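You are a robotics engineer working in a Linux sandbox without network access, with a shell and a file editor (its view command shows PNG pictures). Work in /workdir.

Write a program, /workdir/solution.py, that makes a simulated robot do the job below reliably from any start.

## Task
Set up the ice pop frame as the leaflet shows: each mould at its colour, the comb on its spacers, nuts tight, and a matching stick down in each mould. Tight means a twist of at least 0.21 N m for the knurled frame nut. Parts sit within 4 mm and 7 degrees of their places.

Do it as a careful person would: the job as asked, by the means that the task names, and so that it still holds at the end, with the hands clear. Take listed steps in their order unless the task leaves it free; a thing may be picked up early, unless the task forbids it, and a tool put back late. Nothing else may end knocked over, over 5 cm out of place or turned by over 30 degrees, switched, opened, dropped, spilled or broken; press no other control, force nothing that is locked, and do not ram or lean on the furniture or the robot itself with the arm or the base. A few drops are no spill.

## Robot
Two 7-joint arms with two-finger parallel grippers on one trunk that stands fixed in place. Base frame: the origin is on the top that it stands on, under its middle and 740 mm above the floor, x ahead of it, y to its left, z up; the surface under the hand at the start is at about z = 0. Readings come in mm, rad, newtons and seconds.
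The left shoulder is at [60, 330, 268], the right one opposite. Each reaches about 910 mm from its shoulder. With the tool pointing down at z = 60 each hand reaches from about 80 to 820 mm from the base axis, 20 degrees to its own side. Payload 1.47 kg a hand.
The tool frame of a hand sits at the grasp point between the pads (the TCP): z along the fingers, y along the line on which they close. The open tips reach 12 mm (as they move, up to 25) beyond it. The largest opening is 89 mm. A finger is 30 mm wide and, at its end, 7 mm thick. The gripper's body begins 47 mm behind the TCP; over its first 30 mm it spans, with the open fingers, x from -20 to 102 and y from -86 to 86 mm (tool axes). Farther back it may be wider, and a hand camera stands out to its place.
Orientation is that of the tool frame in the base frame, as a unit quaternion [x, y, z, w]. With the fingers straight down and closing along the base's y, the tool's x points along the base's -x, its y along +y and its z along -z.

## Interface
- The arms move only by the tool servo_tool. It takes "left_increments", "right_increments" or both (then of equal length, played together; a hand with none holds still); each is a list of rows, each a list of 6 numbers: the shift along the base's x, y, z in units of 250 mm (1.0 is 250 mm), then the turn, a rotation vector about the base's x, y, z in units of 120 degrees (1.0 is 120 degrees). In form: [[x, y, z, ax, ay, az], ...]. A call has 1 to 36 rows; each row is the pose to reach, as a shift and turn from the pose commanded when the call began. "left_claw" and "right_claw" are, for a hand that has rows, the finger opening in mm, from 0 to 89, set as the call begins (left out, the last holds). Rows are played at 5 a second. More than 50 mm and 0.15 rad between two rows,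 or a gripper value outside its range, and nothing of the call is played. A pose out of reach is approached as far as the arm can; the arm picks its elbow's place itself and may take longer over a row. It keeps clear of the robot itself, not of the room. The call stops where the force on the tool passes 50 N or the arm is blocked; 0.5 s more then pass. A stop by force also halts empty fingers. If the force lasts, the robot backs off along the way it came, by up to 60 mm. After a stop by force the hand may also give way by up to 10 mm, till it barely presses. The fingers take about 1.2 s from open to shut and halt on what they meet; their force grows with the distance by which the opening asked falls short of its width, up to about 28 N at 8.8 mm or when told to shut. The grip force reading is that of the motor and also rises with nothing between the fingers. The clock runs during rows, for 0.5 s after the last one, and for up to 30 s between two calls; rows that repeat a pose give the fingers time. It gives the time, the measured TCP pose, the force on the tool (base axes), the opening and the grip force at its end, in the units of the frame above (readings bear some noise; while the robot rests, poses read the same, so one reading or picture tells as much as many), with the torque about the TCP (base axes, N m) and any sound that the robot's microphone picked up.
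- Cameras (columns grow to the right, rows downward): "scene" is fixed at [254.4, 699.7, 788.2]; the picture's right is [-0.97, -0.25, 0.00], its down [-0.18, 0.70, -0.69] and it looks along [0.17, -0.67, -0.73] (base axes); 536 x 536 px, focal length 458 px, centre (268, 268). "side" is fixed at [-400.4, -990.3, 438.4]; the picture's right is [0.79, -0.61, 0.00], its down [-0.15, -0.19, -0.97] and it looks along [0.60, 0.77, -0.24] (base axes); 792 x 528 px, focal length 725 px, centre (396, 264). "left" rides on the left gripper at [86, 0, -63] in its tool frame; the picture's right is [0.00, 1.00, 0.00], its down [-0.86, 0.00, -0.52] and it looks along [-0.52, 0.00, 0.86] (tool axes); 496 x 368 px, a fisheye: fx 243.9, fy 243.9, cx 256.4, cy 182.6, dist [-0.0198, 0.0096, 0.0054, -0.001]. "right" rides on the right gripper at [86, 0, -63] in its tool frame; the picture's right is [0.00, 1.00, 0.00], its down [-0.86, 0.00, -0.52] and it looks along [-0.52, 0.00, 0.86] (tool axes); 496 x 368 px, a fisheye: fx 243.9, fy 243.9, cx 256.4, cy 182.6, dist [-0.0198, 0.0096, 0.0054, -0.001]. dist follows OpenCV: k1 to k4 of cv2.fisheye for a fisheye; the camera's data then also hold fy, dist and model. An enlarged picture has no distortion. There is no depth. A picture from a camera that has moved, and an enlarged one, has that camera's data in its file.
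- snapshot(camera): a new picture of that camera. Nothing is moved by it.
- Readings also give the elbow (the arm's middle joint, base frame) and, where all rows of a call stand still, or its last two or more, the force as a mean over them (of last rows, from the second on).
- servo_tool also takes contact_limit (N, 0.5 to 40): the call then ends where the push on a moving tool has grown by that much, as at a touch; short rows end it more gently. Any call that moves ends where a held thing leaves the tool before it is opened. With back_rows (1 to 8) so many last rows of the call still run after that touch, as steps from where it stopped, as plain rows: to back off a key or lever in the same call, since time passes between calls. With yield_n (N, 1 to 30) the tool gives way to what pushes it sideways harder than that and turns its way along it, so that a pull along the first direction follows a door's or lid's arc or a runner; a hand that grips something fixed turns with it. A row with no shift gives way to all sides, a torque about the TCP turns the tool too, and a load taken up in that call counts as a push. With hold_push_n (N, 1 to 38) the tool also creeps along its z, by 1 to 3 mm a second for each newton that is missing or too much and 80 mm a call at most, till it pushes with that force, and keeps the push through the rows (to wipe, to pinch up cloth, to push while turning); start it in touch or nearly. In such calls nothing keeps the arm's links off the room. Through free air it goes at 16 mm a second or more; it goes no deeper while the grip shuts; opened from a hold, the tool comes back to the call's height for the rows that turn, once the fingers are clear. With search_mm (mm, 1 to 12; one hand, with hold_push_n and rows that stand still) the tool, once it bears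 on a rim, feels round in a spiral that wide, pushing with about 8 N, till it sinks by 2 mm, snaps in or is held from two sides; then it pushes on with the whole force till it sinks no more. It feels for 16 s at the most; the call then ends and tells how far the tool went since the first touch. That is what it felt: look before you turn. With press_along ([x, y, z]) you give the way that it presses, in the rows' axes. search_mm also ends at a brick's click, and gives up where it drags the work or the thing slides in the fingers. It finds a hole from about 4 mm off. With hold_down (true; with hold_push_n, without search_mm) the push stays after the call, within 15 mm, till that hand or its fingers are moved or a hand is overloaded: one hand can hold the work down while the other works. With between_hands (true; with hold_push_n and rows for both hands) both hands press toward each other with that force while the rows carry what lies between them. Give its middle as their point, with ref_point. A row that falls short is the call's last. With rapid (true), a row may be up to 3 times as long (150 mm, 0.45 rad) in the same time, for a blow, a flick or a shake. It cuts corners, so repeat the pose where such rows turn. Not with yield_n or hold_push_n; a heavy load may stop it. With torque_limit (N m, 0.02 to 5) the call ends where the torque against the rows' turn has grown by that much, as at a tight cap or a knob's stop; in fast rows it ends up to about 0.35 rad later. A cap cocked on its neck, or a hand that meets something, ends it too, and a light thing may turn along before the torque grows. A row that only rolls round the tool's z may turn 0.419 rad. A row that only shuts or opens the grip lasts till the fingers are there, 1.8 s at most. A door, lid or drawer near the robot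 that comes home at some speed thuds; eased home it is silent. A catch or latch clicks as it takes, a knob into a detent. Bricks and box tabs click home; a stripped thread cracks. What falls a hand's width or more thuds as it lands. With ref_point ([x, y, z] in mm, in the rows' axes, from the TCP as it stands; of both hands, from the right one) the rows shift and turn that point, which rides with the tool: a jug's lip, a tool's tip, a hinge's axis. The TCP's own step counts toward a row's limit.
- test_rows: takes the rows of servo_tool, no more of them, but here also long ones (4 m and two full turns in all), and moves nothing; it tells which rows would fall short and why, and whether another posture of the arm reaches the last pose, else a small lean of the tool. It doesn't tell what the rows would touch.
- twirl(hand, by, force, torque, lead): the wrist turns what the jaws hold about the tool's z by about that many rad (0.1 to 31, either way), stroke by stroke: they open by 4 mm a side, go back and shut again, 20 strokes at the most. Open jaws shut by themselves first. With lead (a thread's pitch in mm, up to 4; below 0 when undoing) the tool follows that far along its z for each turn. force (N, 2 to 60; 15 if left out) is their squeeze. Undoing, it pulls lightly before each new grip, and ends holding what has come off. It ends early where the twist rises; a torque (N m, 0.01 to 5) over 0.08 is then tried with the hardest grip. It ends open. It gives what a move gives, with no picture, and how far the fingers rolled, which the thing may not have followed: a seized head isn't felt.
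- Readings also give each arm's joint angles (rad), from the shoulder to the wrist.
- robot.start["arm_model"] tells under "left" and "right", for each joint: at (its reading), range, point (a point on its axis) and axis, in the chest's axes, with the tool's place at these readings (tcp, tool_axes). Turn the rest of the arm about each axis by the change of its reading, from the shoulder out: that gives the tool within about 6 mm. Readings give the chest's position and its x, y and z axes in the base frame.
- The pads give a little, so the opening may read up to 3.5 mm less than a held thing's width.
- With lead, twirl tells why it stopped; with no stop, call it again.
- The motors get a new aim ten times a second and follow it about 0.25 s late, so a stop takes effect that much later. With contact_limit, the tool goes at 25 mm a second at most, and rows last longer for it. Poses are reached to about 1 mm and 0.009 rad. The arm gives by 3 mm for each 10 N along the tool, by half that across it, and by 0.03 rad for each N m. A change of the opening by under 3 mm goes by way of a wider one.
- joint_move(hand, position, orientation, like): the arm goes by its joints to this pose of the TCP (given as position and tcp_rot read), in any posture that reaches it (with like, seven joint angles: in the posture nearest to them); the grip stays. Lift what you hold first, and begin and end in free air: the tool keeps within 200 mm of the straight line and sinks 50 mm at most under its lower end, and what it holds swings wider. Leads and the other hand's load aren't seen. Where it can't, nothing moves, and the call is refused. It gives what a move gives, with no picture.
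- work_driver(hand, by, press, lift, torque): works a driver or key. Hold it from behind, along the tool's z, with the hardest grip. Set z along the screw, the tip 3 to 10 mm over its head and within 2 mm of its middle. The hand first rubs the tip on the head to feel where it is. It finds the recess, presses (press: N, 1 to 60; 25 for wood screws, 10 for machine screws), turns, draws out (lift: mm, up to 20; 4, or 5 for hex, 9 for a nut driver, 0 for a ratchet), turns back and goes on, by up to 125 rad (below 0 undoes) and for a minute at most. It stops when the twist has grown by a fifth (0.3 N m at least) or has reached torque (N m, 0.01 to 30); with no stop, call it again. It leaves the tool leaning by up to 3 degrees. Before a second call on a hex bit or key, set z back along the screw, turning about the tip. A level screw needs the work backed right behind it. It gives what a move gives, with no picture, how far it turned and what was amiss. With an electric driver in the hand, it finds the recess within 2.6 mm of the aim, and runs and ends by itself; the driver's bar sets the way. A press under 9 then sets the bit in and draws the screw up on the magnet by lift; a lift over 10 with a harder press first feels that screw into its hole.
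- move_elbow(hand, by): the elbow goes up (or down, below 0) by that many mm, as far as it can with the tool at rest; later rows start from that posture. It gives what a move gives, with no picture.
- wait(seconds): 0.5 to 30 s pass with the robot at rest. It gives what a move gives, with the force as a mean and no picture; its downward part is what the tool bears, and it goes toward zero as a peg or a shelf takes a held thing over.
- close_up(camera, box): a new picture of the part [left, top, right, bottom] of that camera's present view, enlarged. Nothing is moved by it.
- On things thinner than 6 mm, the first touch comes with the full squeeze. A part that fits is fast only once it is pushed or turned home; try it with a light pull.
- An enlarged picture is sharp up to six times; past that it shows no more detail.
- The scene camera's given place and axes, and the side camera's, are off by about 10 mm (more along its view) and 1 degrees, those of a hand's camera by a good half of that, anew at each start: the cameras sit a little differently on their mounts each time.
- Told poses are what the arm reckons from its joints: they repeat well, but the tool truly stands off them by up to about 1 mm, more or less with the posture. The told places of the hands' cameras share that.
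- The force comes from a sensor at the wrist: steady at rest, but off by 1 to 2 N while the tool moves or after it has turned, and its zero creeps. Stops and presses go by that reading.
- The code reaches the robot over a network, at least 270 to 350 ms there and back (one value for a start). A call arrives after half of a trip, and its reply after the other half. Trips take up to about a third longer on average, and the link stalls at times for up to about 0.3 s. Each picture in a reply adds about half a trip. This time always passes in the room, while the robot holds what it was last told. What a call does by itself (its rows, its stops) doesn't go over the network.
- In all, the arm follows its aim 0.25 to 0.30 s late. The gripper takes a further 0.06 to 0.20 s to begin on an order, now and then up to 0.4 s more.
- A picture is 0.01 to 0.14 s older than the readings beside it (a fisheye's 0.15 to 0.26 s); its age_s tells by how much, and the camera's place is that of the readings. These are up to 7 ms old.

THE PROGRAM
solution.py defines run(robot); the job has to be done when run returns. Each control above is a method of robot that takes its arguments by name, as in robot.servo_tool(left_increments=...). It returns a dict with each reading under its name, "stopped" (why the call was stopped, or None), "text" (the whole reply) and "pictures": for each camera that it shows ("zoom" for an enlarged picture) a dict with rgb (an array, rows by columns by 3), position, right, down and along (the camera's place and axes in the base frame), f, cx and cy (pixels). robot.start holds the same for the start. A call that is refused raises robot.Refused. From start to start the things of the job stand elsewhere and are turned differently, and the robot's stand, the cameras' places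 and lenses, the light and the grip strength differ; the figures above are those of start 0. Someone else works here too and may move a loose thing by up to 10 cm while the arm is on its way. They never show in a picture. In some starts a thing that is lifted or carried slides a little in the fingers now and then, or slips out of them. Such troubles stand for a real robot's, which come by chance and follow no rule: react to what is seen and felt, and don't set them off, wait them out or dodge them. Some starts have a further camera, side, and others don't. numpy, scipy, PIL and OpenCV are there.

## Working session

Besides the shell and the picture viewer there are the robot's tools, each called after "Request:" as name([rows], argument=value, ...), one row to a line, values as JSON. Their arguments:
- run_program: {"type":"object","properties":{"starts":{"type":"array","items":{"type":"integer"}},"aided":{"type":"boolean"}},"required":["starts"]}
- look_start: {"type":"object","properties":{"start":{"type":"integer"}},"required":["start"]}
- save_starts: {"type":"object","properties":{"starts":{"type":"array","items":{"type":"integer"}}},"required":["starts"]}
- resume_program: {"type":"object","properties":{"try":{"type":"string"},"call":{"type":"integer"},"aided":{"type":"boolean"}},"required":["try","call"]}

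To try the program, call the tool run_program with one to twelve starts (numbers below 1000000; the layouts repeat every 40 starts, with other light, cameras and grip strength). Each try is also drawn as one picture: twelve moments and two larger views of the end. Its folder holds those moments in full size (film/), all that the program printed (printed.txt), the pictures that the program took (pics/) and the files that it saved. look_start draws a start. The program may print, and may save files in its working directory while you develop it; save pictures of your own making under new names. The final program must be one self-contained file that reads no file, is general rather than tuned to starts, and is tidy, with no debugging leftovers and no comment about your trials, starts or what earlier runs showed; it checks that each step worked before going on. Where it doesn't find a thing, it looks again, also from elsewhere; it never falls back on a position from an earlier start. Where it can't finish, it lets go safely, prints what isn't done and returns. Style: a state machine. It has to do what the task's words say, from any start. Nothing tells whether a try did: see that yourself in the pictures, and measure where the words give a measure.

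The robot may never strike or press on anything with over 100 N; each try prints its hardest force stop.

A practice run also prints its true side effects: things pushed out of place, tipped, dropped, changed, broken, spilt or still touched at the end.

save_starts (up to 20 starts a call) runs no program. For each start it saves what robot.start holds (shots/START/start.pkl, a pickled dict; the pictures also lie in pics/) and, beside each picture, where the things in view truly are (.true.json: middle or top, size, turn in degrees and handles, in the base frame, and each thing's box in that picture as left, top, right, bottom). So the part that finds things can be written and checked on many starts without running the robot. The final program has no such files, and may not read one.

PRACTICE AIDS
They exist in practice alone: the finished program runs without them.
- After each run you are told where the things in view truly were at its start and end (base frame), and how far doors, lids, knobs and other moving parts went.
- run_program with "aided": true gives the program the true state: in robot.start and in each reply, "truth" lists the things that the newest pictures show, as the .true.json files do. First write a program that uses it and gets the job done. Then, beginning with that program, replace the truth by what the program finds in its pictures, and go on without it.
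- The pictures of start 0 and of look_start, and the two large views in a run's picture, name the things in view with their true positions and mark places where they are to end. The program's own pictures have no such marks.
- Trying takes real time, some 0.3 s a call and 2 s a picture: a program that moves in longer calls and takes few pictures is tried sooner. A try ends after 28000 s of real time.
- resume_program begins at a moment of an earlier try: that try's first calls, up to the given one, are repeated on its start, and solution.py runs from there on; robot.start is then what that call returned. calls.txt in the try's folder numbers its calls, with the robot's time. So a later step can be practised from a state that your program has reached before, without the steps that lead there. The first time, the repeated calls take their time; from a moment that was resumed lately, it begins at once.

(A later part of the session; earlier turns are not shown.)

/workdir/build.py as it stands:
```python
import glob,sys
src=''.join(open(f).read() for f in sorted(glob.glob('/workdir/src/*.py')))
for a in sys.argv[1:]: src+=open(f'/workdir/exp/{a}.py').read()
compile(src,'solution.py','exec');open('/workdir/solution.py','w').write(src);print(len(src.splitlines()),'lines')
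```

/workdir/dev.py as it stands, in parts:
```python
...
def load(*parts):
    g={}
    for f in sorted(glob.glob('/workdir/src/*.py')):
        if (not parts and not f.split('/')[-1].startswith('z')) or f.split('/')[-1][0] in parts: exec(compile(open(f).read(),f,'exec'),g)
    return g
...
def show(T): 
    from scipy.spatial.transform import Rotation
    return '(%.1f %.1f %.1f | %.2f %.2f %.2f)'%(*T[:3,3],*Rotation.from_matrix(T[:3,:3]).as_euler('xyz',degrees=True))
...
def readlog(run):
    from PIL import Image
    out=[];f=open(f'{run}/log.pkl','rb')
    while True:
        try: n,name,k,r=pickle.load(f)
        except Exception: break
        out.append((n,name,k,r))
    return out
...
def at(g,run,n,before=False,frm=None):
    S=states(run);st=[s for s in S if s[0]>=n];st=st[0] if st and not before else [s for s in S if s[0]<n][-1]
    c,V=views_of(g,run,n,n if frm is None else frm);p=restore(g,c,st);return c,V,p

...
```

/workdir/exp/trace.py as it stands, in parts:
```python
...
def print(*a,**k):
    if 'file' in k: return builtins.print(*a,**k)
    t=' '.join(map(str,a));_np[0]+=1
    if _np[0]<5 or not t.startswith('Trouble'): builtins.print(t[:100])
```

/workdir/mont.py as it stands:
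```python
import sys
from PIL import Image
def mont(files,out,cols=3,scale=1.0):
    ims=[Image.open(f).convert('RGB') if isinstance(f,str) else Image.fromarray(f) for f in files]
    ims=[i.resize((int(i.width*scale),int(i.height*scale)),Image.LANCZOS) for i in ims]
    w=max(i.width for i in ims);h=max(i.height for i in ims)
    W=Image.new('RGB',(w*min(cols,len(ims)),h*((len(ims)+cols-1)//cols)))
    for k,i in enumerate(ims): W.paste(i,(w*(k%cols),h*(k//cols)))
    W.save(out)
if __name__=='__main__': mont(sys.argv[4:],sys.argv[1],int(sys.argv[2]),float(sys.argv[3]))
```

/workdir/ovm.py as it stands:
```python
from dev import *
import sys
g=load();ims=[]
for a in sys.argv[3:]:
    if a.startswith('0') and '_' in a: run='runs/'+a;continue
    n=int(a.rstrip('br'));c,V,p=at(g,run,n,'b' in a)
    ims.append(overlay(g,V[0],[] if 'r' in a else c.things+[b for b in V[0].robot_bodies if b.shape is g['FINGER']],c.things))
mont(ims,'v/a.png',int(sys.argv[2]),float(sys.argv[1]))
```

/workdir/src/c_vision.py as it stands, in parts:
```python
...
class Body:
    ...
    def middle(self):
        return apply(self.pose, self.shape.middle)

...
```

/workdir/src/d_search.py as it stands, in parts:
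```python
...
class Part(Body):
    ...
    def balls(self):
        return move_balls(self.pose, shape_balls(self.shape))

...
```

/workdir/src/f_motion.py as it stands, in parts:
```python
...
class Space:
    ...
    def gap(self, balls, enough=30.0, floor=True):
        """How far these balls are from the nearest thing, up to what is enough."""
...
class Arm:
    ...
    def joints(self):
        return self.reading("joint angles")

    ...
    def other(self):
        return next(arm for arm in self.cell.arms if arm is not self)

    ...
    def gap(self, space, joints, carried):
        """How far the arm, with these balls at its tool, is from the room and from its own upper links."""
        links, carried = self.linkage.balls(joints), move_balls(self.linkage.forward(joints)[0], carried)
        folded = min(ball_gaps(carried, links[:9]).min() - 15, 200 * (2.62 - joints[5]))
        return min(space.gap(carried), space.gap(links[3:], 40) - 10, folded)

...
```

Request:
run_program(starts=[532,534,535,511,525,504,513,527])

```text
start 532: the program ran to its end; ended at 1015 s after 455 calls; force stops 0; side effects: none; picture: runs/055_start532/film.png
truly, at the start (base frame, mm): ice pop frame middle [378.0, -40.0, 65.0], turned -90.0 degrees; orange pop mould middle [572.0, 181.0, 42.0], turned 126.0 degrees; pink pop mould middle [306.0, 169.0, 44.0], turned 145.0 degrees; green pop mould middle [341.0, 428.0, 13.0], turned 50.0 degrees; orange pop mould middle [303.0, 284.0, 50.0], turned -92.0 degrees; green pop mould middle [473.0, 170.0, 42.0], turned 132.0 degrees; pink pop mould middle [483.0, 337.0, 42.0], turned 25.0 degrees; orange pop stick middle [349.0, -376.0, 62.0], turned -97.0 degrees; pink pop stick middle [415.0,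 -335.0, 62.0], turned -97.0 degrees; green pop stick middle [409.0, -383.0, 62.0], turned -97.0 degrees; orange pop stick middle [421.0, -288.0, 62.0], turned -97.0 degrees; green pop stick middle [361.0, -280.0, 62.0], turned -97.0 degrees; pink pop stick middle [355.0, -328.0, 62.0], turned -97.0 degrees; stick comb middle [260.0, -36.0, 6.0], turned -90.0 degrees; spacer middle [106.0, 51.0, 11.0], turned 14.0 degrees; spacer middle [107.0, -231.0, 11.0], turned 87.0 degrees
truly, at the end (base frame, mm): ice pop frame middle [378.0, -40.0, 65.0], turned -90.0 degrees; orange pop mould middle [379.0, -64.0, 52.0], turned 90.0 degrees; pink pop mould middle [379.0, -160.0, 52.0], turned 90.0 degrees; green pop mould middle [379.0, -17.0, 52.0], turned -90.0 degrees; orange pop mould middle [378.0, 79.0, 52.0], turned -90.0 degrees; green pop mould middle [380.0, -112.0, 52.0], turned 90.0 degrees; pink pop mould middle [379.0, 32.0, 52.0], turned 90.0 degrees; orange pop stick middle [379.0, -64.0, 96.0], turned -90.0 degrees; pink pop stick middle [379.0, -161.0, 96.0], turned -90.0 degrees; green pop stick middle [379.0, -113.0, 96.0], turned -90.0 degrees; orange pop stick middle [379.0, 79.0, 96.0], turned -90.0 degrees; green pop stick middle [379.0, -17.0, 96.0], turned -90.0 degrees; pink pop stick middle [378.0, 31.0, 96.0], turned -90.0 degrees; stick comb middle [379.0, -41.0, 108.0], turned -90.0 degrees; spacer middle [378.0, 129.0, 91.0], turned 79.0 degrees; spacer middle [379.0, -210.0, 91.0], turned 129.0 degrees
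The frame is set up.
t 1014.4 calls 455

start 534: the program ran to its end; ended at 1189 s after 541 calls; force stops 0; side effects: none; picture: runs/055_start534/film.png
truly, at the start (base frame, mm): ice pop frame middle [244.0, -16.0, 65.0], turned -92.0 degrees; orange pop mould middle [303.0, 285.0, 50.0], turned -90.0 degrees; pink pop mould middle [217.0, 225.0, 50.0], turned -90.0 degrees; green pop mould middle [284.0, 443.0, 42.0], turned -36.0 degrees; orange pop mould middle [217.0, 285.0, 50.0], turned -90.0 degrees; green pop mould middle [388.0, 202.0, 42.0], turned 67.0 degrees; pink pop mould middle [475.0, 269.0, 42.0], turned -29.0 degrees; orange pop stick middle [188.0, -399.0, 62.0], turned -122.0 degrees; pink pop stick middle [264.0, -390.0, 62.0], turned -122.0 degrees; green pop stick middle [238.0, -431.0, 62.0], turned -122.0 degrees; orange pop stick middle [290.0, -350.0, 62.0], turned -122.0 degrees; green pop stick middle [239.0, -318.0, 62.0], turned -122.0 degrees; pink pop stick middle [213.0, -358.0, 62.0], turned -122.0 degrees; stick comb middle [126.0, -23.0, 6.0], turned -88.0 degrees; spacer middle [-37.0, 161.0, 11.0], turned -46.0 degrees; spacer middle [7.0, -100.0, 11.0], turned -112.0 degrees
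truly, at the end (base frame, mm): ice pop frame middle [244.0, -16.0, 65.0], turned -92.0 degrees; orange pop mould middle [249.0, 104.0, 52.0], turned -92.0 degrees; pink pop mould middle [240.0, -135.0, 52.0], turned -92.0 degrees; green pop mould middle [246.0, 8.0, 52.0], turned -92.0 degrees; orange pop mould middle [244.0, -39.0, 52.0], turned -92.0 degrees; green pop mould middle [243.0, -87.0, 52.0], turned 88.0 degrees; pink pop mould middle [247.0, 57.0, 52.0], turned -92.0 degrees; orange pop stick middle [244.0, -40.0, 96.0], turned -91.0 degrees; pink pop stick middle [241.0, -136.0, 96.0], turned -92.0 degrees; green pop stick middle [242.0, -88.0, 96.0], turned -92.0 degrees; orange pop stick middle [248.0, 103.0, 96.0], turned -91.0 degrees; green pop stick middle [245.0, 8.0, 96.0], turned -92.0 degrees; pink pop stick middle [247.0, 56.0, 96.0], turned -92.0 degrees; stick comb middle [245.0, -16.0, 108.0], turned -92.0 degrees; spacer middle [251.0, 154.0, 91.0], turned -103.0 degrees; spacer middle [239.0, -186.0, 91.0], turned -136.0 degrees
Trouble in 'carry': the yellow nut slipped out of the fingers
Trouble in 'grip': the fingers met something on the way to the yellow nut
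The frame is set up.
t 1187.9 calls 541

start 535: the program ran to its end; ended at 1255 s after 559 calls; force stops 0; side effects: none; picture: runs/055_start535/film.png
truly, at the start (base frame, mm): ice pop frame middle [276.0, -76.0, 65.0], turned -87.0 degrees; orange pop mould middle [273.0, 224.0, 50.0], turned -92.0 degrees; pink pop mould middle [185.0, 167.0, 50.0], turned -92.0 degrees; green pop mould middle [291.0, 415.0, 42.0], turned -81.0 degrees; orange pop mould middle [187.0, 226.0, 50.0], turned -92.0 degrees; green pop mould middle [271.0, 164.0, 50.0], turned -92.0 degrees; pink pop mould middle [361.0, 221.0, 42.0], turned -56.0 degrees; orange pop stick middle [232.0, -449.0, 62.0], turned -107.0 degrees; pink pop stick middle [303.0, -421.0, 62.0], turned -107.0 degrees; green pop stick middle [289.0, -467.0, 62.0], turned -107.0 degrees; orange pop stick middle [318.0, -375.0, 62.0], turned -107.0 degrees; green pop stick middle [260.0, -357.0, 62.0], turned -107.0 degrees; pink pop stick middle [246.0, -403.0, 62.0], turned -107.0 degrees; stick comb middle [158.0, -76.0, 6.0], turned -85.0 degrees; spacer middle [149.0, -319.0, 11.0], turned 63.0 degrees; knurled frame nut middle [11.0, 221.0, 9.0], turned 110.0 degrees
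truly, at the end (base frame, mm): ice pop frame middle [275.0, -76.0, 65.0], turned -87.0 degrees; orange pop mould middle [277.0, -100.0, 52.0], turned -87.0 degrees; pink pop mould middle [282.0, -197.0, 52.0], turned -87.0 degrees; green pop mould middle [275.0, -53.0, 52.0], turned -87.0 degrees; orange pop mould middle [270.0, 43.0, 52.0], turned -87.0 degrees; green pop mould middle [280.0, -148.0, 52.0], turned -87.0 degrees; pink pop mould middle [272.0, -4.0, 52.0], turned -87.0 degrees; orange pop stick middle [278.0, -101.0, 96.0], turned -87.0 degrees; pink pop stick middle [283.0, -196.0, 96.0], turned -87.0 degrees; green pop stick middle [280.0, -148.0, 96.0], turned -87.0 degrees; orange pop stick middle [270.0, 42.0, 96.0], turned -87.0 degrees; green pop stick middle [275.0, -53.0, 96.0], turned -87.0 degrees; pink pop stick middle [273.0, -5.0, 96.0], turned -87.0 degrees; stick comb middle [276.0, -77.0, 108.0], turned -87.0 degrees; spacer middle [268.0, 94.0, 91.0], turned 18.0 degrees; spacer middle [285.0, -246.0, 91.0], turned 47.0 degrees
Trouble in 'lower': the green mould slipped out of the fingers
Trouble in 'carry': no free way for the left arm
The frame is set up.
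t 1254.6 calls 559

start 511: the program ran to its end; ended at 1090 s after 483 calls; force stops 0; side effects: none; picture: runs/055_start511/film.png
truly, at the start (base frame, mm): ice pop frame middle [289.0, 13.0, 65.0], turned -98.0 degrees; orange pop mould middle [448.0, 331.0, 42.0], turned 152.0 degrees; pink pop mould middle [200.0, 266.0, 50.0], turned -90.0 degrees; green pop mould middle [148.0, 494.0, 42.0], turned -14.0 degrees; orange pop mould middle [200.0, 326.0, 50.0], turned -90.0 degrees; green pop mould middle [286.0, 266.0, 50.0], turned -90.0 degrees; pink pop mould middle [437.0, 435.0, 42.0], turned 113.0 degrees; orange pop stick middle [244.0, -379.0, 62.0], turned -79.0 degrees; pink pop stick middle [293.0, -320.0, 62.0], turned -79.0 degrees; green pop stick middle [302.0, -367.0, 62.0], turned -79.0 degrees; orange pop stick middle [283.0, -273.0, 62.0], turned -79.0 degrees; green pop stick middle [225.0, -285.0, 62.0], turned -79.0 degrees; pink pop stick middle [234.0, -332.0, 62.0], turned -79.0 degrees; stick comb middle [171.0, -6.0, 6.0], turned -93.0 degrees; spacer middle [108.0, 218.0, 11.0], turned -90.0 degrees; spacer middle [69.0, -137.0, 11.0], turned -69.0 degrees
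truly, at the end (base frame, mm): ice pop frame middle [289.0, 13.0, 65.0], turned -98.0 degrees; orange pop mould middle [307.0, 131.0, 52.0], turned 82.0 degrees; pink pop mould middle [274.0, -106.0, 52.0], turned -98.0 degrees; green pop mould middle [293.0, 37.0, 52.0], turned 82.0 degrees; orange pop mould middle [287.0, -11.0, 52.0], turned -98.0 degrees; green pop mould middle [280.0, -59.0, 52.0], turned -98.0 degrees; pink pop mould middle [300.0, 84.0, 52.0], turned 82.0 degrees; orange pop stick middle [288.0, -10.0, 96.0], turned -98.0 degrees; pink pop stick middle [301.0, 85.0, 96.0], turned -98.0 degrees; green pop stick middle [281.0, -58.0, 96.0], turned -98.0 degrees; orange pop stick middle [307.0, 132.0, 96.0], turned -98.0 degrees; green pop stick middle [294.0, 38.0, 96.0], turned -97.0 degrees; pink pop stick middle [275.0, -105.0, 96.0], turned -98.0 degrees; stick comb middle [291.0, 14.0, 108.0], turned -98.0 degrees; spacer middle [314.0, 182.0, 91.0], turned -129.0 degrees; spacer middle [267.0, -155.0, 91.0], turned -73.0 degrees
The frame is set up.
t 1089.4 calls 483

start 525: the program ran to its end; ended at 1064 s after 446 calls; force stops 0; side effects: none; picture: runs/055_start525/film.png
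truly, at the start (base frame, mm): ice pop frame middle [307.0, 120.0, 65.0], turned -143.0 degrees; orange pop mould middle [559.0, 360.0, 50.0], turned -131.0 degrees; pink pop mould middle [455.0, 371.0, 50.0], turned -131.0 degrees; green pop mould middle [642.0, 502.0, 42.0], turned 83.0 degrees; orange pop mould middle [495.0, 416.0, 50.0], turned -131.0 degrees; green pop mould middle [520.0, 315.0, 50.0], turned -131.0 degrees; pink pop mould middle [674.0, 268.0, 42.0], turned -142.0 degrees; orange pop stick middle [69.0, -173.0, 62.0], turned -118.0 degrees; pink pop stick middle [144.0, -159.0, 62.0], turned -118.0 degrees; green pop stick middle [121.0, -201.0, 62.0], turned -118.0 degrees; orange pop stick middle [167.0, -117.0, 62.0], turned -118.0 degrees; green pop stick middle [114.0, -88.0, 62.0], turned -118.0 degrees; pink pop stick middle [92.0, -130.0, 62.0], turned -118.0 degrees; stick comb middle [236.0, 202.0, 6.0], turned -134.0 degrees; spacer middle [375.0, 462.0, 11.0], turned 35.0 degrees; spacer middle [-4.0, 153.0, 11.0], turned 28.0 degrees
truly, at the end (base frame, mm): ice pop frame middle [307.0, 120.0, 65.0], turned -143.0 degrees; orange pop mould middle [404.0, 191.0, 52.0], turned -143.0 degrees; pink pop mould middle [213.0, 47.0, 52.0], turned -143.0 degrees; green pop mould middle [328.0, 134.0, 52.0], turned 37.0 degrees; orange pop mould middle [289.0, 105.0, 52.0], turned -143.0 degrees; green pop mould middle [251.0, 76.0, 52.0], turned -143.0 degrees; pink pop mould middle [366.0, 162.0, 52.0], turned -143.0 degrees; orange pop stick middle [290.0, 105.0, 96.0], turned -143.0 degrees; pink pop stick middle [366.0, 163.0, 96.0], turned -143.0 degrees; green pop stick middle [251.0, 76.0, 96.0], turned -143.0 degrees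; orange pop stick middle [404.0, 192.0, 96.0], turned -143.0 degrees; green pop stick middle [328.0, 133.0, 96.0], turned -143.0 degrees; pink pop stick middle [213.0, 47.0, 96.0], turned -143.0 degrees; stick comb middle [308.0, 119.0, 108.0], turned -143.0 degrees; spacer middle [444.0, 222.0, 91.0], turned -18.0 degrees; spacer middle [172.0, 16.0, 91.0], turned 70.0 degrees
The frame is set up.
t 1063.1 calls 446

start 504: the program ran to its end; ended at 1136 s after 517 calls; force stops 0; side effects: none; picture: runs/055_start504/film.png
truly, at the start (base frame, mm): ice pop frame middle [256.0, 31.0, 65.0], turned -84.0 degrees; orange pop mould middle [431.0, 362.0, 50.0], turned -93.0 degrees; pink pop mould middle [342.0, 308.0, 50.0], turned -93.0 degrees; green pop mould middle [349.0, 427.0, 50.0], turned -93.0 degrees; orange pop mould middle [345.0, 367.0, 50.0], turned -93.0 degrees; green pop mould middle [381.0, 176.0, 42.0], turned 11.0 degrees; pink pop mould middle [435.0, 422.0, 50.0], turned -93.0 degrees; orange pop stick middle [365.0, -349.0, 62.0], turned -76.0 degrees; pink pop stick middle [412.0, -288.0, 62.0], turned -76.0 degrees; green pop stick middle [424.0, -335.0, 62.0], turned -76.0 degrees; orange pop stick middle [401.0, -241.0, 62.0], turned -76.0 degrees; green pop stick middle [343.0, -256.0, 62.0], turned -76.0 degrees; pink pop stick middle [354.0, -302.0, 62.0], turned -76.0 degrees; stick comb middle [79.0, -34.0, 6.0], turned -89.0 degrees; spacer middle [253.0, 262.0, 11.0], turned -86.0 degrees; spacer middle [134.0, -71.0, 11.0], turned -21.0 degrees
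truly, at the end (base frame, mm): ice pop frame middle [255.0, 32.0, 65.0], turned -84.0 degrees; orange pop mould middle [259.0, 8.0, 52.0], turned -84.0 degrees; pink pop mould middle [270.0, -88.0, 52.0], turned -84.0 degrees; green pop mould middle [254.0, 57.0, 52.0], turned -83.0 degrees; orange pop mould middle [244.0, 152.0, 52.0], turned -83.0 degrees; green pop mould middle [264.0, -40.0, 52.0], turned 97.0 degrees; pink pop mould middle [249.0, 103.0, 52.0], turned -84.0 degrees; orange pop stick middle [259.0, 9.0, 96.0], turned -84.0 degrees; pink pop stick middle [249.0, 105.0, 96.0], turned -84.0 degrees; green pop stick middle [264.0, -38.0, 96.0], turned -84.0 degrees; orange pop stick middle [244.0, 153.0, 96.0], turned -84.0 degrees; green pop stick middle [254.0, 57.0, 96.0], turned -84.0 degrees; pink pop stick middle [269.0, -86.0, 96.0], turned -84.0 degrees; stick comb middle [257.0, 33.0, 108.0], turned -84.0 degrees; spacer middle [237.0, 202.0, 91.0], turned -105.0 degrees; spacer middle [275.0, -137.0, 91.0], turned -36.0 degrees
Trouble in 'lift': the pink mould slipped out of the fingers
The frame is set up.
t 1135.6 calls 517

start 513: the program ran to its end; ended at 990 s after 438 calls; force stops 0; side effects: none; picture: runs/055_start513/film.png
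truly, at the start (base frame, mm): ice pop frame middle [291.0, 153.0, 65.0], turned -133.0 degrees; orange pop mould middle [557.0, 341.0, 50.0], turned -135.0 degrees; pink pop mould middle [401.0, 467.0, 13.0], turned 109.0 degrees; green pop mould middle [689.0, 373.0, 42.0], turned -64.0 degrees; orange pop mould middle [496.0, 402.0, 50.0], turned -135.0 degrees; green pop mould middle [482.0, 211.0, 42.0], turned -17.0 degrees; pink pop mould middle [635.0, 265.0, 42.0], turned 102.0 degrees; orange pop stick middle [83.0, -160.0, 62.0], turned -129.0 degrees; pink pop stick middle [160.0, -160.0, 62.0], turned -129.0 degrees; green pop stick middle [130.0, -197.0, 62.0], turned -129.0 degrees; orange pop stick middle [190.0, -123.0, 62.0], turned -129.0 degrees; green pop stick middle [144.0, -85.0, 62.0], turned -129.0 degrees; pink pop stick middle [113.0, -122.0, 62.0], turned -129.0 degrees; stick comb middle [202.0, 195.0, 6.0], turned -133.0 degrees; spacer middle [209.0, 426.0, 11.0], turned -125.0 degrees; spacer middle [97.0, 199.0, 11.0], turned -152.0 degrees
truly, at the end (base frame, mm): ice pop frame middle [291.0, 153.0, 65.0], turned -133.0 degrees; orange pop mould middle [276.0, 135.0, 52.0], turned -133.0 degrees; pink pop mould middle [210.0, 65.0, 52.0], turned -133.0 degrees; green pop mould middle [309.0, 170.0, 52.0], turned -133.0 degrees; orange pop mould middle [375.0, 239.0, 52.0], turned -133.0 degrees; green pop mould middle [243.0, 99.0, 52.0], turned 46.0 degrees; pink pop mould middle [342.0, 205.0, 52.0], turned 47.0 degrees; orange pop stick middle [275.0, 134.0, 96.0], turned -134.0 degrees; pink pop stick middle [341.0, 203.0, 96.0], turned -134.0 degrees; green pop stick middle [242.0, 100.0, 96.0], turned -134.0 degrees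; orange pop stick middle [374.0, 238.0, 96.0], turned -133.0 degrees; green pop stick middle [308.0, 168.0, 96.0], turned -134.0 degrees; pink pop stick middle [209.0, 64.0, 96.0], turned -134.0 degrees; stick comb middle [292.0, 152.0, 108.0], turned -134.0 degrees; spacer middle [409.0, 275.0, 91.0], turned -63.0 degrees; spacer middle [175.0, 29.0, 91.0], turned -124.0 degrees
The frame is set up.
t 989.8 calls 438

start 527: the program ran to its end; ended at 989 s after 428 calls; force stops 0; side effects: none; picture: runs/055_start527/film.png
truly, at the start (base frame, mm): ice pop frame middle [361.0, 0.0, 65.0], turned 95.0 degrees; orange pop mould middle [386.0, 313.0, 50.0], turned -89.0 degrees; pink pop mould middle [301.0, 253.0, 50.0], turned -89.0 degrees; green pop mould middle [253.0, 511.0, 42.0], turned 33.0 degrees; orange pop mould middle [300.0, 313.0, 50.0], turned -89.0 degrees; green pop mould middle [387.0, 253.0, 50.0], turned -89.0 degrees; pink pop mould middle [371.0, 453.0, 42.0], turned 112.0 degrees; orange pop stick middle [385.0, -336.0, 62.0], turned -94.0 degrees; pink pop stick middle [448.0, -292.0, 62.0], turned -94.0 degrees; green pop stick middle [445.0, -340.0, 62.0], turned -94.0 degrees; orange pop stick middle [451.0, -244.0, 62.0], turned -94.0 degrees; green pop stick middle [391.0, -241.0, 62.0], turned -94.0 degrees; pink pop stick middle [388.0, -289.0, 62.0], turned -94.0 degrees; stick comb middle [250.0, 20.0, 6.0], turned -90.0 degrees; spacer middle [200.0, 175.0, 11.0], turned 148.0 degrees; spacer middle [193.0, -32.0, 11.0], turned 157.0 degrees
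truly, at the end (base frame, mm): ice pop frame middle [360.0, 0.0, 65.0], turned 95.0 degrees; orange pop mould middle [369.0, -120.0, 52.0], turned -85.0 degrees; pink pop mould middle [365.0, -73.0, 52.0], turned -85.0 degrees; green pop mould middle [352.0, 71.0, 52.0], turned 95.0 degrees; orange pop mould middle [357.0, 23.0, 52.0], turned -85.0 degrees; green pop mould middle [361.0, -24.0, 52.0], turned -85.0 degrees; pink pop mould middle [348.0, 119.0, 52.0], turned 95.0 degrees; orange pop stick middle [370.0, -120.0, 96.0], turned -85.0 degrees; pink pop stick middle [365.0, -72.0, 96.0], turned -85.0 degrees; green pop stick middle [362.0, -24.0, 96.0], turned -85.0 degrees; orange pop stick middle [357.0, 23.0, 96.0], turned -85.0 degrees; green pop stick middle [353.0, 71.0, 96.0], turned -85.0 degrees; pink pop stick middle [348.0, 119.0, 96.0], turned -85.0 degrees; stick comb middle [359.0, 0.0, 108.0], turned 95.0 degrees; spacer middle [344.0, 169.0, 91.0], turned 155.0 degrees; spacer middle [374.0, -170.0, 91.0], turned -180.0 degrees
The frame is set up.
t 988.4 calls 428
```

```bash
cd /workdir; cp -r src bak/src16; grep -c 'rose to the torque' runs/055_*/notes.txt | tr '\n' ' '; echo; n=$(grep -n "fingers met" runs/055_start534/notes.txt | cut -d: -f1 | head -1); sed -n "$((n-12)),$((n+8))p" runs/055_start534/notes.txt | cut -c1-170; echo ----; n=$(grep -n "TROUBLE lower" runs/055_start535/notes.txt | cut -d: -f1 | head -1); sed -n "$((n-6)),$((n+5))p" runs/055_start535/notes.txt | cut -c1-170; echo ----; n=$(grep -n "TROUBLE carry" runs/055_start535/notes.txt | cut -d: -f1 | head -1); sed -n "$((n-6)),$((n+8))p" runs/055_start535/notes.txt | cut -c1-170
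```

```text
runs/055_start504/notes.txt:2 runs/055_start511/notes.txt:2 runs/055_start513/notes.txt:2 runs/055_start525/notes.txt:2 runs/055_start527/notes.txt:2 runs/055_start532/notes.txt:2 runs/055_start534/notes.txt:2 runs/055_start535/notes.txt:2 
240   414 == yellow nut (18.2 207.3 0.0|-0.0 -0.0 -165.2) right w28/42 p-10 r0 cost 10.1 -> yellow nut at -170 mm cpu 2.1
241   419     detour 108 cpu 0.3
256   455     refit yellow nut [0.0 -1.4 0.0|0.0 0.0 -0.0] 0.83
258   460   grip 27.2 [-0.1  0.   0.3]
262   466 stopped servo_tool stopped in row 10 (right hand): the held thing left the tool; the commanded pose is now the measured one
263   469 TROUBLE travel the yellow nut slipped out of the fingers
263   469 TROUBLE carry the yellow nut slipped out of the fingers
275   487     frame True [-0.4 -0.9 -0.4|0.0 -0.0 -0.0] 0.93 1025
275   487   recover cpu 1.0
284   499 == yellow nut (148.1 193.4 0.0|0.0 -0.0 67.4) left w28/42 p-20 r0 cost 7.4 -> yellow nut at -170 mm cpu 3.0
295   523     refit yellow nut [-0.5 0.9 0.0|0.0 0.0 -0.0] 0.92
296   526 stopped servo_tool stopped in row 2 (left hand): the force on the tool changed by as much as was asked; the commanded pose now lies on the row's line, as far al
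296   526 TROUBLE grip the fingers met something on the way to the yellow nut
311   553     frame True [-0.2 1.1 0.2|0.0 -0.0 0.1] 0.90 757
311   553   recover cpu 1.1
326   574 == yellow nut (148.1 193.5 0.0|-0.0 0.0 -170.1) right w28/42 p-10 r0 cost 8.6 -> yellow nut at -170 mm cpu 3.4
330   582     refit yellow nut [-0.1 -0.3 0.0|0.0 0.0 -0.0] 0.90
332   587   grip 26.8 [0.1 0.  0. ]
339   592     load [0.1 -0.5 0.1|-0.1 -0.1 -0.0] 0.92 295
339   592     frame True [0.2 -0.9 -0.4|-0.0 0.0 0.0] 0.98 168
340   596   lower [0.2 -0.1 0.5|0.1 0.1 -0.2] [-0.3 -1.   2. ] [-0.05  0.02  0.01]
----
180   304 == green mould (290.4 414.7 0.0|0.0 0.0 -80.3) left w56/70 p0 r0 cost 3.4 -> green mould at -24 mm cpu 0.1
186   314     refit green mould [0.6 -0.1 -0.0|0.0 -0.0 -0.8] 0.86
188   320   grip 56.0 [-0.5 -0.4  3. ]
195   327     load [-2.8 0.6 2.7|0.1 -0.7 -0.2] 0.83 601
195   327     frame True [0.4 0.0 0.1|-0.0 -0.0 -0.0] 0.90 253
196   334 stopped servo_tool stopped in row 17 (left hand): the held thing left the tool; the commanded pose is now the measured one
197   336 TROUBLE lower the green mould slipped out of the fingers
209   353     frame True [-0.4 -0.7 -0.1|-0.0 -0.0 0.1] 0.84 1863
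209   353   recover cpu 0.8
209   353 == white spacer (147.8 -318.8 0.0|-0.0 -0.0 -70.0) right w20/34 p-30 r0 cost 27.8 -> white spacer at +170 mm cpu 3.8
213   365 TROUBLE travel the right hand would fall short
213   365 == white spacer (147.8 -318.8 0.0|-0.0 -0.0 -70.0) left w20/27 p-20 r0 cost 28.0 -> white spacer at +170 mm cpu 3.5
----
283   523     detour 92 cpu 0.2
298   548 == white spacer (-25.7 99.1 0.0|0.0 0.0 -37.6) left w20/34 p-10 r0 cost 16.7 -> white spacer at -170 mm cpu 0.9
306   562     refit white spacer [-0.2 0.4 0.0|-0.0 -0.0 0.0] 0.95
308   568   grip 19.6 [ 0.  -0.4  0.1]
310   570     detour None cpu 0.3
310   570 TROUBLE travel no free way for the left arm
310   570 TROUBLE carry no free way for the left arm
311   572   recover cpu 0.0
313   574     detour 62 cpu 0.5
316   582     frame True [-0.3 -0.2 -0.2|-0.0 -0.0 0.1] 0.86 581
321   585     load [0.4 0.3 0.4|-0.0 -0.7 -0.0] 0.79 258
321   585     frame True [0.6 0.3 -0.3|-0.0 -0.0 -0.0] 0.92 228
322   590   lower [-0.0 -0.5 0.3|0.3 -0.0 0.1] [-0.2 -0.2  1.4] [0.03 0.   0.01]
325   593     frame True [0.1 0.2 -0.4|-0.0 0.0 -0.1] 0.91 180
325   593     refit white spacer [0.1 0.7 0.0|0.0 -0.0 -0.0] 0.93
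```

```bash
cd /workdir && python3 lg.py runs/055_start534 292 298 | cut -c1-210; python3 lg.py runs/055_start535 196 197 | cut -c1-210; python3 -W ignore - <<'EOF'
from dev import *
g=load();c,V,p=at(g,'runs/055_start534',296,True)
a=c.arms[0];print(show(a.pose),a.opening,a.joints.round(2))
hb=g['hand_balls'](a.opening);B=g['move_balls'](a.pose,hb)
for t in c.things:
    S=g['Space']([t]);gs=[S.gap(B[k:k+1],floor=False) for k in range(len(B))];k=int(np.argmin(gs))
    L=a.linkage.balls(a.joints);gl=S.gap(L,60,floor=False)
    if gs[k]<25 or gl<50: print(t.colour,t.middle.round(),round(gs[k],1),hb[k].round(1),B[k].round(1),round(gl,1))
L=a.linkage.balls(a.joints)
print('other',g['ball_gaps'](a.balls(a.joints),a.other.balls(a.other.joints)).min(),'stand',g['ball_gaps'](a.balls(a.joints),g['STAND_BALLS']).min(),'self',g['ball_gaps'](B,L[:9]).min(),'trunk',g['ball_gaps'](B,c.trunk_balls).min())
for e in readlog('runs/055_start534'):
    if e[0]==296: print(np.round(np.array(e[2]['left_increments'])[:,:3]*250,1).tolist())
EOF
python3 ovm.py 0.45 3 055_start534 284 295 330
```

```text
292 521.6 servo_tool left {} rows 12 err [-0.5  0.4  0.4] [0.2 0.2 0.1] pos [168.9, 196.5, 71.5] F [-0.3, -0.2, 0.4] M [0.03, -0.04, -0.02] g 41.6 0.1 
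293 523.2 joint_move left {}  pos [170.0, 196.4, 71.1] F [-0.3, -0.2, 0.2] M [0.02, -0.03, -0.01] g 41.6 0.1 
294 test_rows left 
295 close_up left 
296 526.4 servo_tool left {'contact_limit': 5} rows 4 err [ 5.9  0.1 16.9] [ 0.1 -0.   0.2] pos [159.6, 195.2, 45.6] F [-0.5, 0.2, 0.0] M [-0.01, -0.05, 0.01] g 41.6 0.1 stopped in row 2 (left hand): the force 
297 528.7 wait right {'seconds': 1.5}  pos [508.5, -165.9, 276.8] F [-0.6, 0.2, -0.6] M [-0.03, -0.09, -0.01] g 7.9 0.1 
298 531.8 servo_tool left {'contact_limit': 10} rows 2 err [ 0.1 -0.4  0.1] [ 0. -0. -0.] pos [176.0, 197.3, 93.0] F [0.6, 0.1, 0.4] M [-0.02, 0.06, 0.01] g 41.6 0.1 
196 333.7 servo_tool left {'contact_limit': 7} rows 19 err [-0.2  0.4 17.3] [-0.1  0.4 -0.2] pos [275.0, -54.3, 122.9] F [-0.7, 0.0, -0.4] M [0.01, -0.1, 0.0] g 0.0 17.4 stopped in row 17 (left hand): the held 
197 336.1 wait right {'seconds': 1.5}  pos [508.9, -493.0, 276.7] F [-0.3, 0.1, 0.2] M [-0.01, -0.02, 0.02] g 70.0 0.1 
(159.6 195.2 45.6 | -179.95 19.96 7.58) 41.6 [ 0.65 -0.51  0.02  3.09  0.35  0.84  0.53]
None [244. -16.  65.] 10.0 [  6.   57.2 -44.5   6.8] [187.8 141.2  85.3   6.8] 60.0
blue [245. -17. 108.] 17.0 [  0.  20. -98.  29.] [195.4 179.7 137.7  29. ] 60.0
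white [260. 286.  15.] 22.2 [ 11.3 -24.5   6.7   3.7] [164.6 220.6  35.4   3.7] 60.0
yellow [148. 194.   9.] 9.9 [  3.8 -24.5  20.    3.7] [153.1 219.1  25.5   3.7] 60.0
other 358.3797690154115 stand 167.62799431971064 self 120.04030668454547 trunk 67.27519896901688
[[-3.7, 0.3, -7.6], [-13.9, -1.0, -35.8], [-15.3, -1.2, -39.6], [-16.3, -1.3, -42.4]]
```

View /workdir/v/a.png

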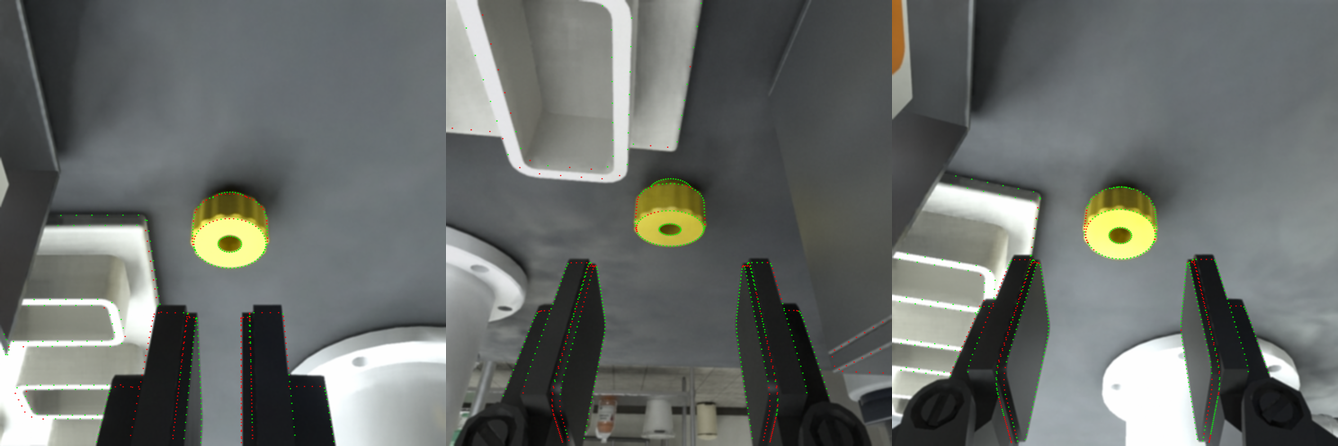

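```bash
cd /workdir && python3 build.py && diff solution.py bak/final_053.py; cp solution.py bak/final_056.py; md5sum solution.py; awk 'length>120' solution.py; ls runs | sed 's/.*start//' | sort -n | uniq | tail -1
```

```text
2477 lines
282c282
<                        [6, 50 + 0.37 * opening, -37 - 0.35 * opening, 6.5], 5)
---
>                        [6, 47 + 0.37 * opening, -37 - 0.35 * opening, 6.5], 5)
e1a3bb33bd3e4f97917d67e21e3bce41  solution.py
535
```

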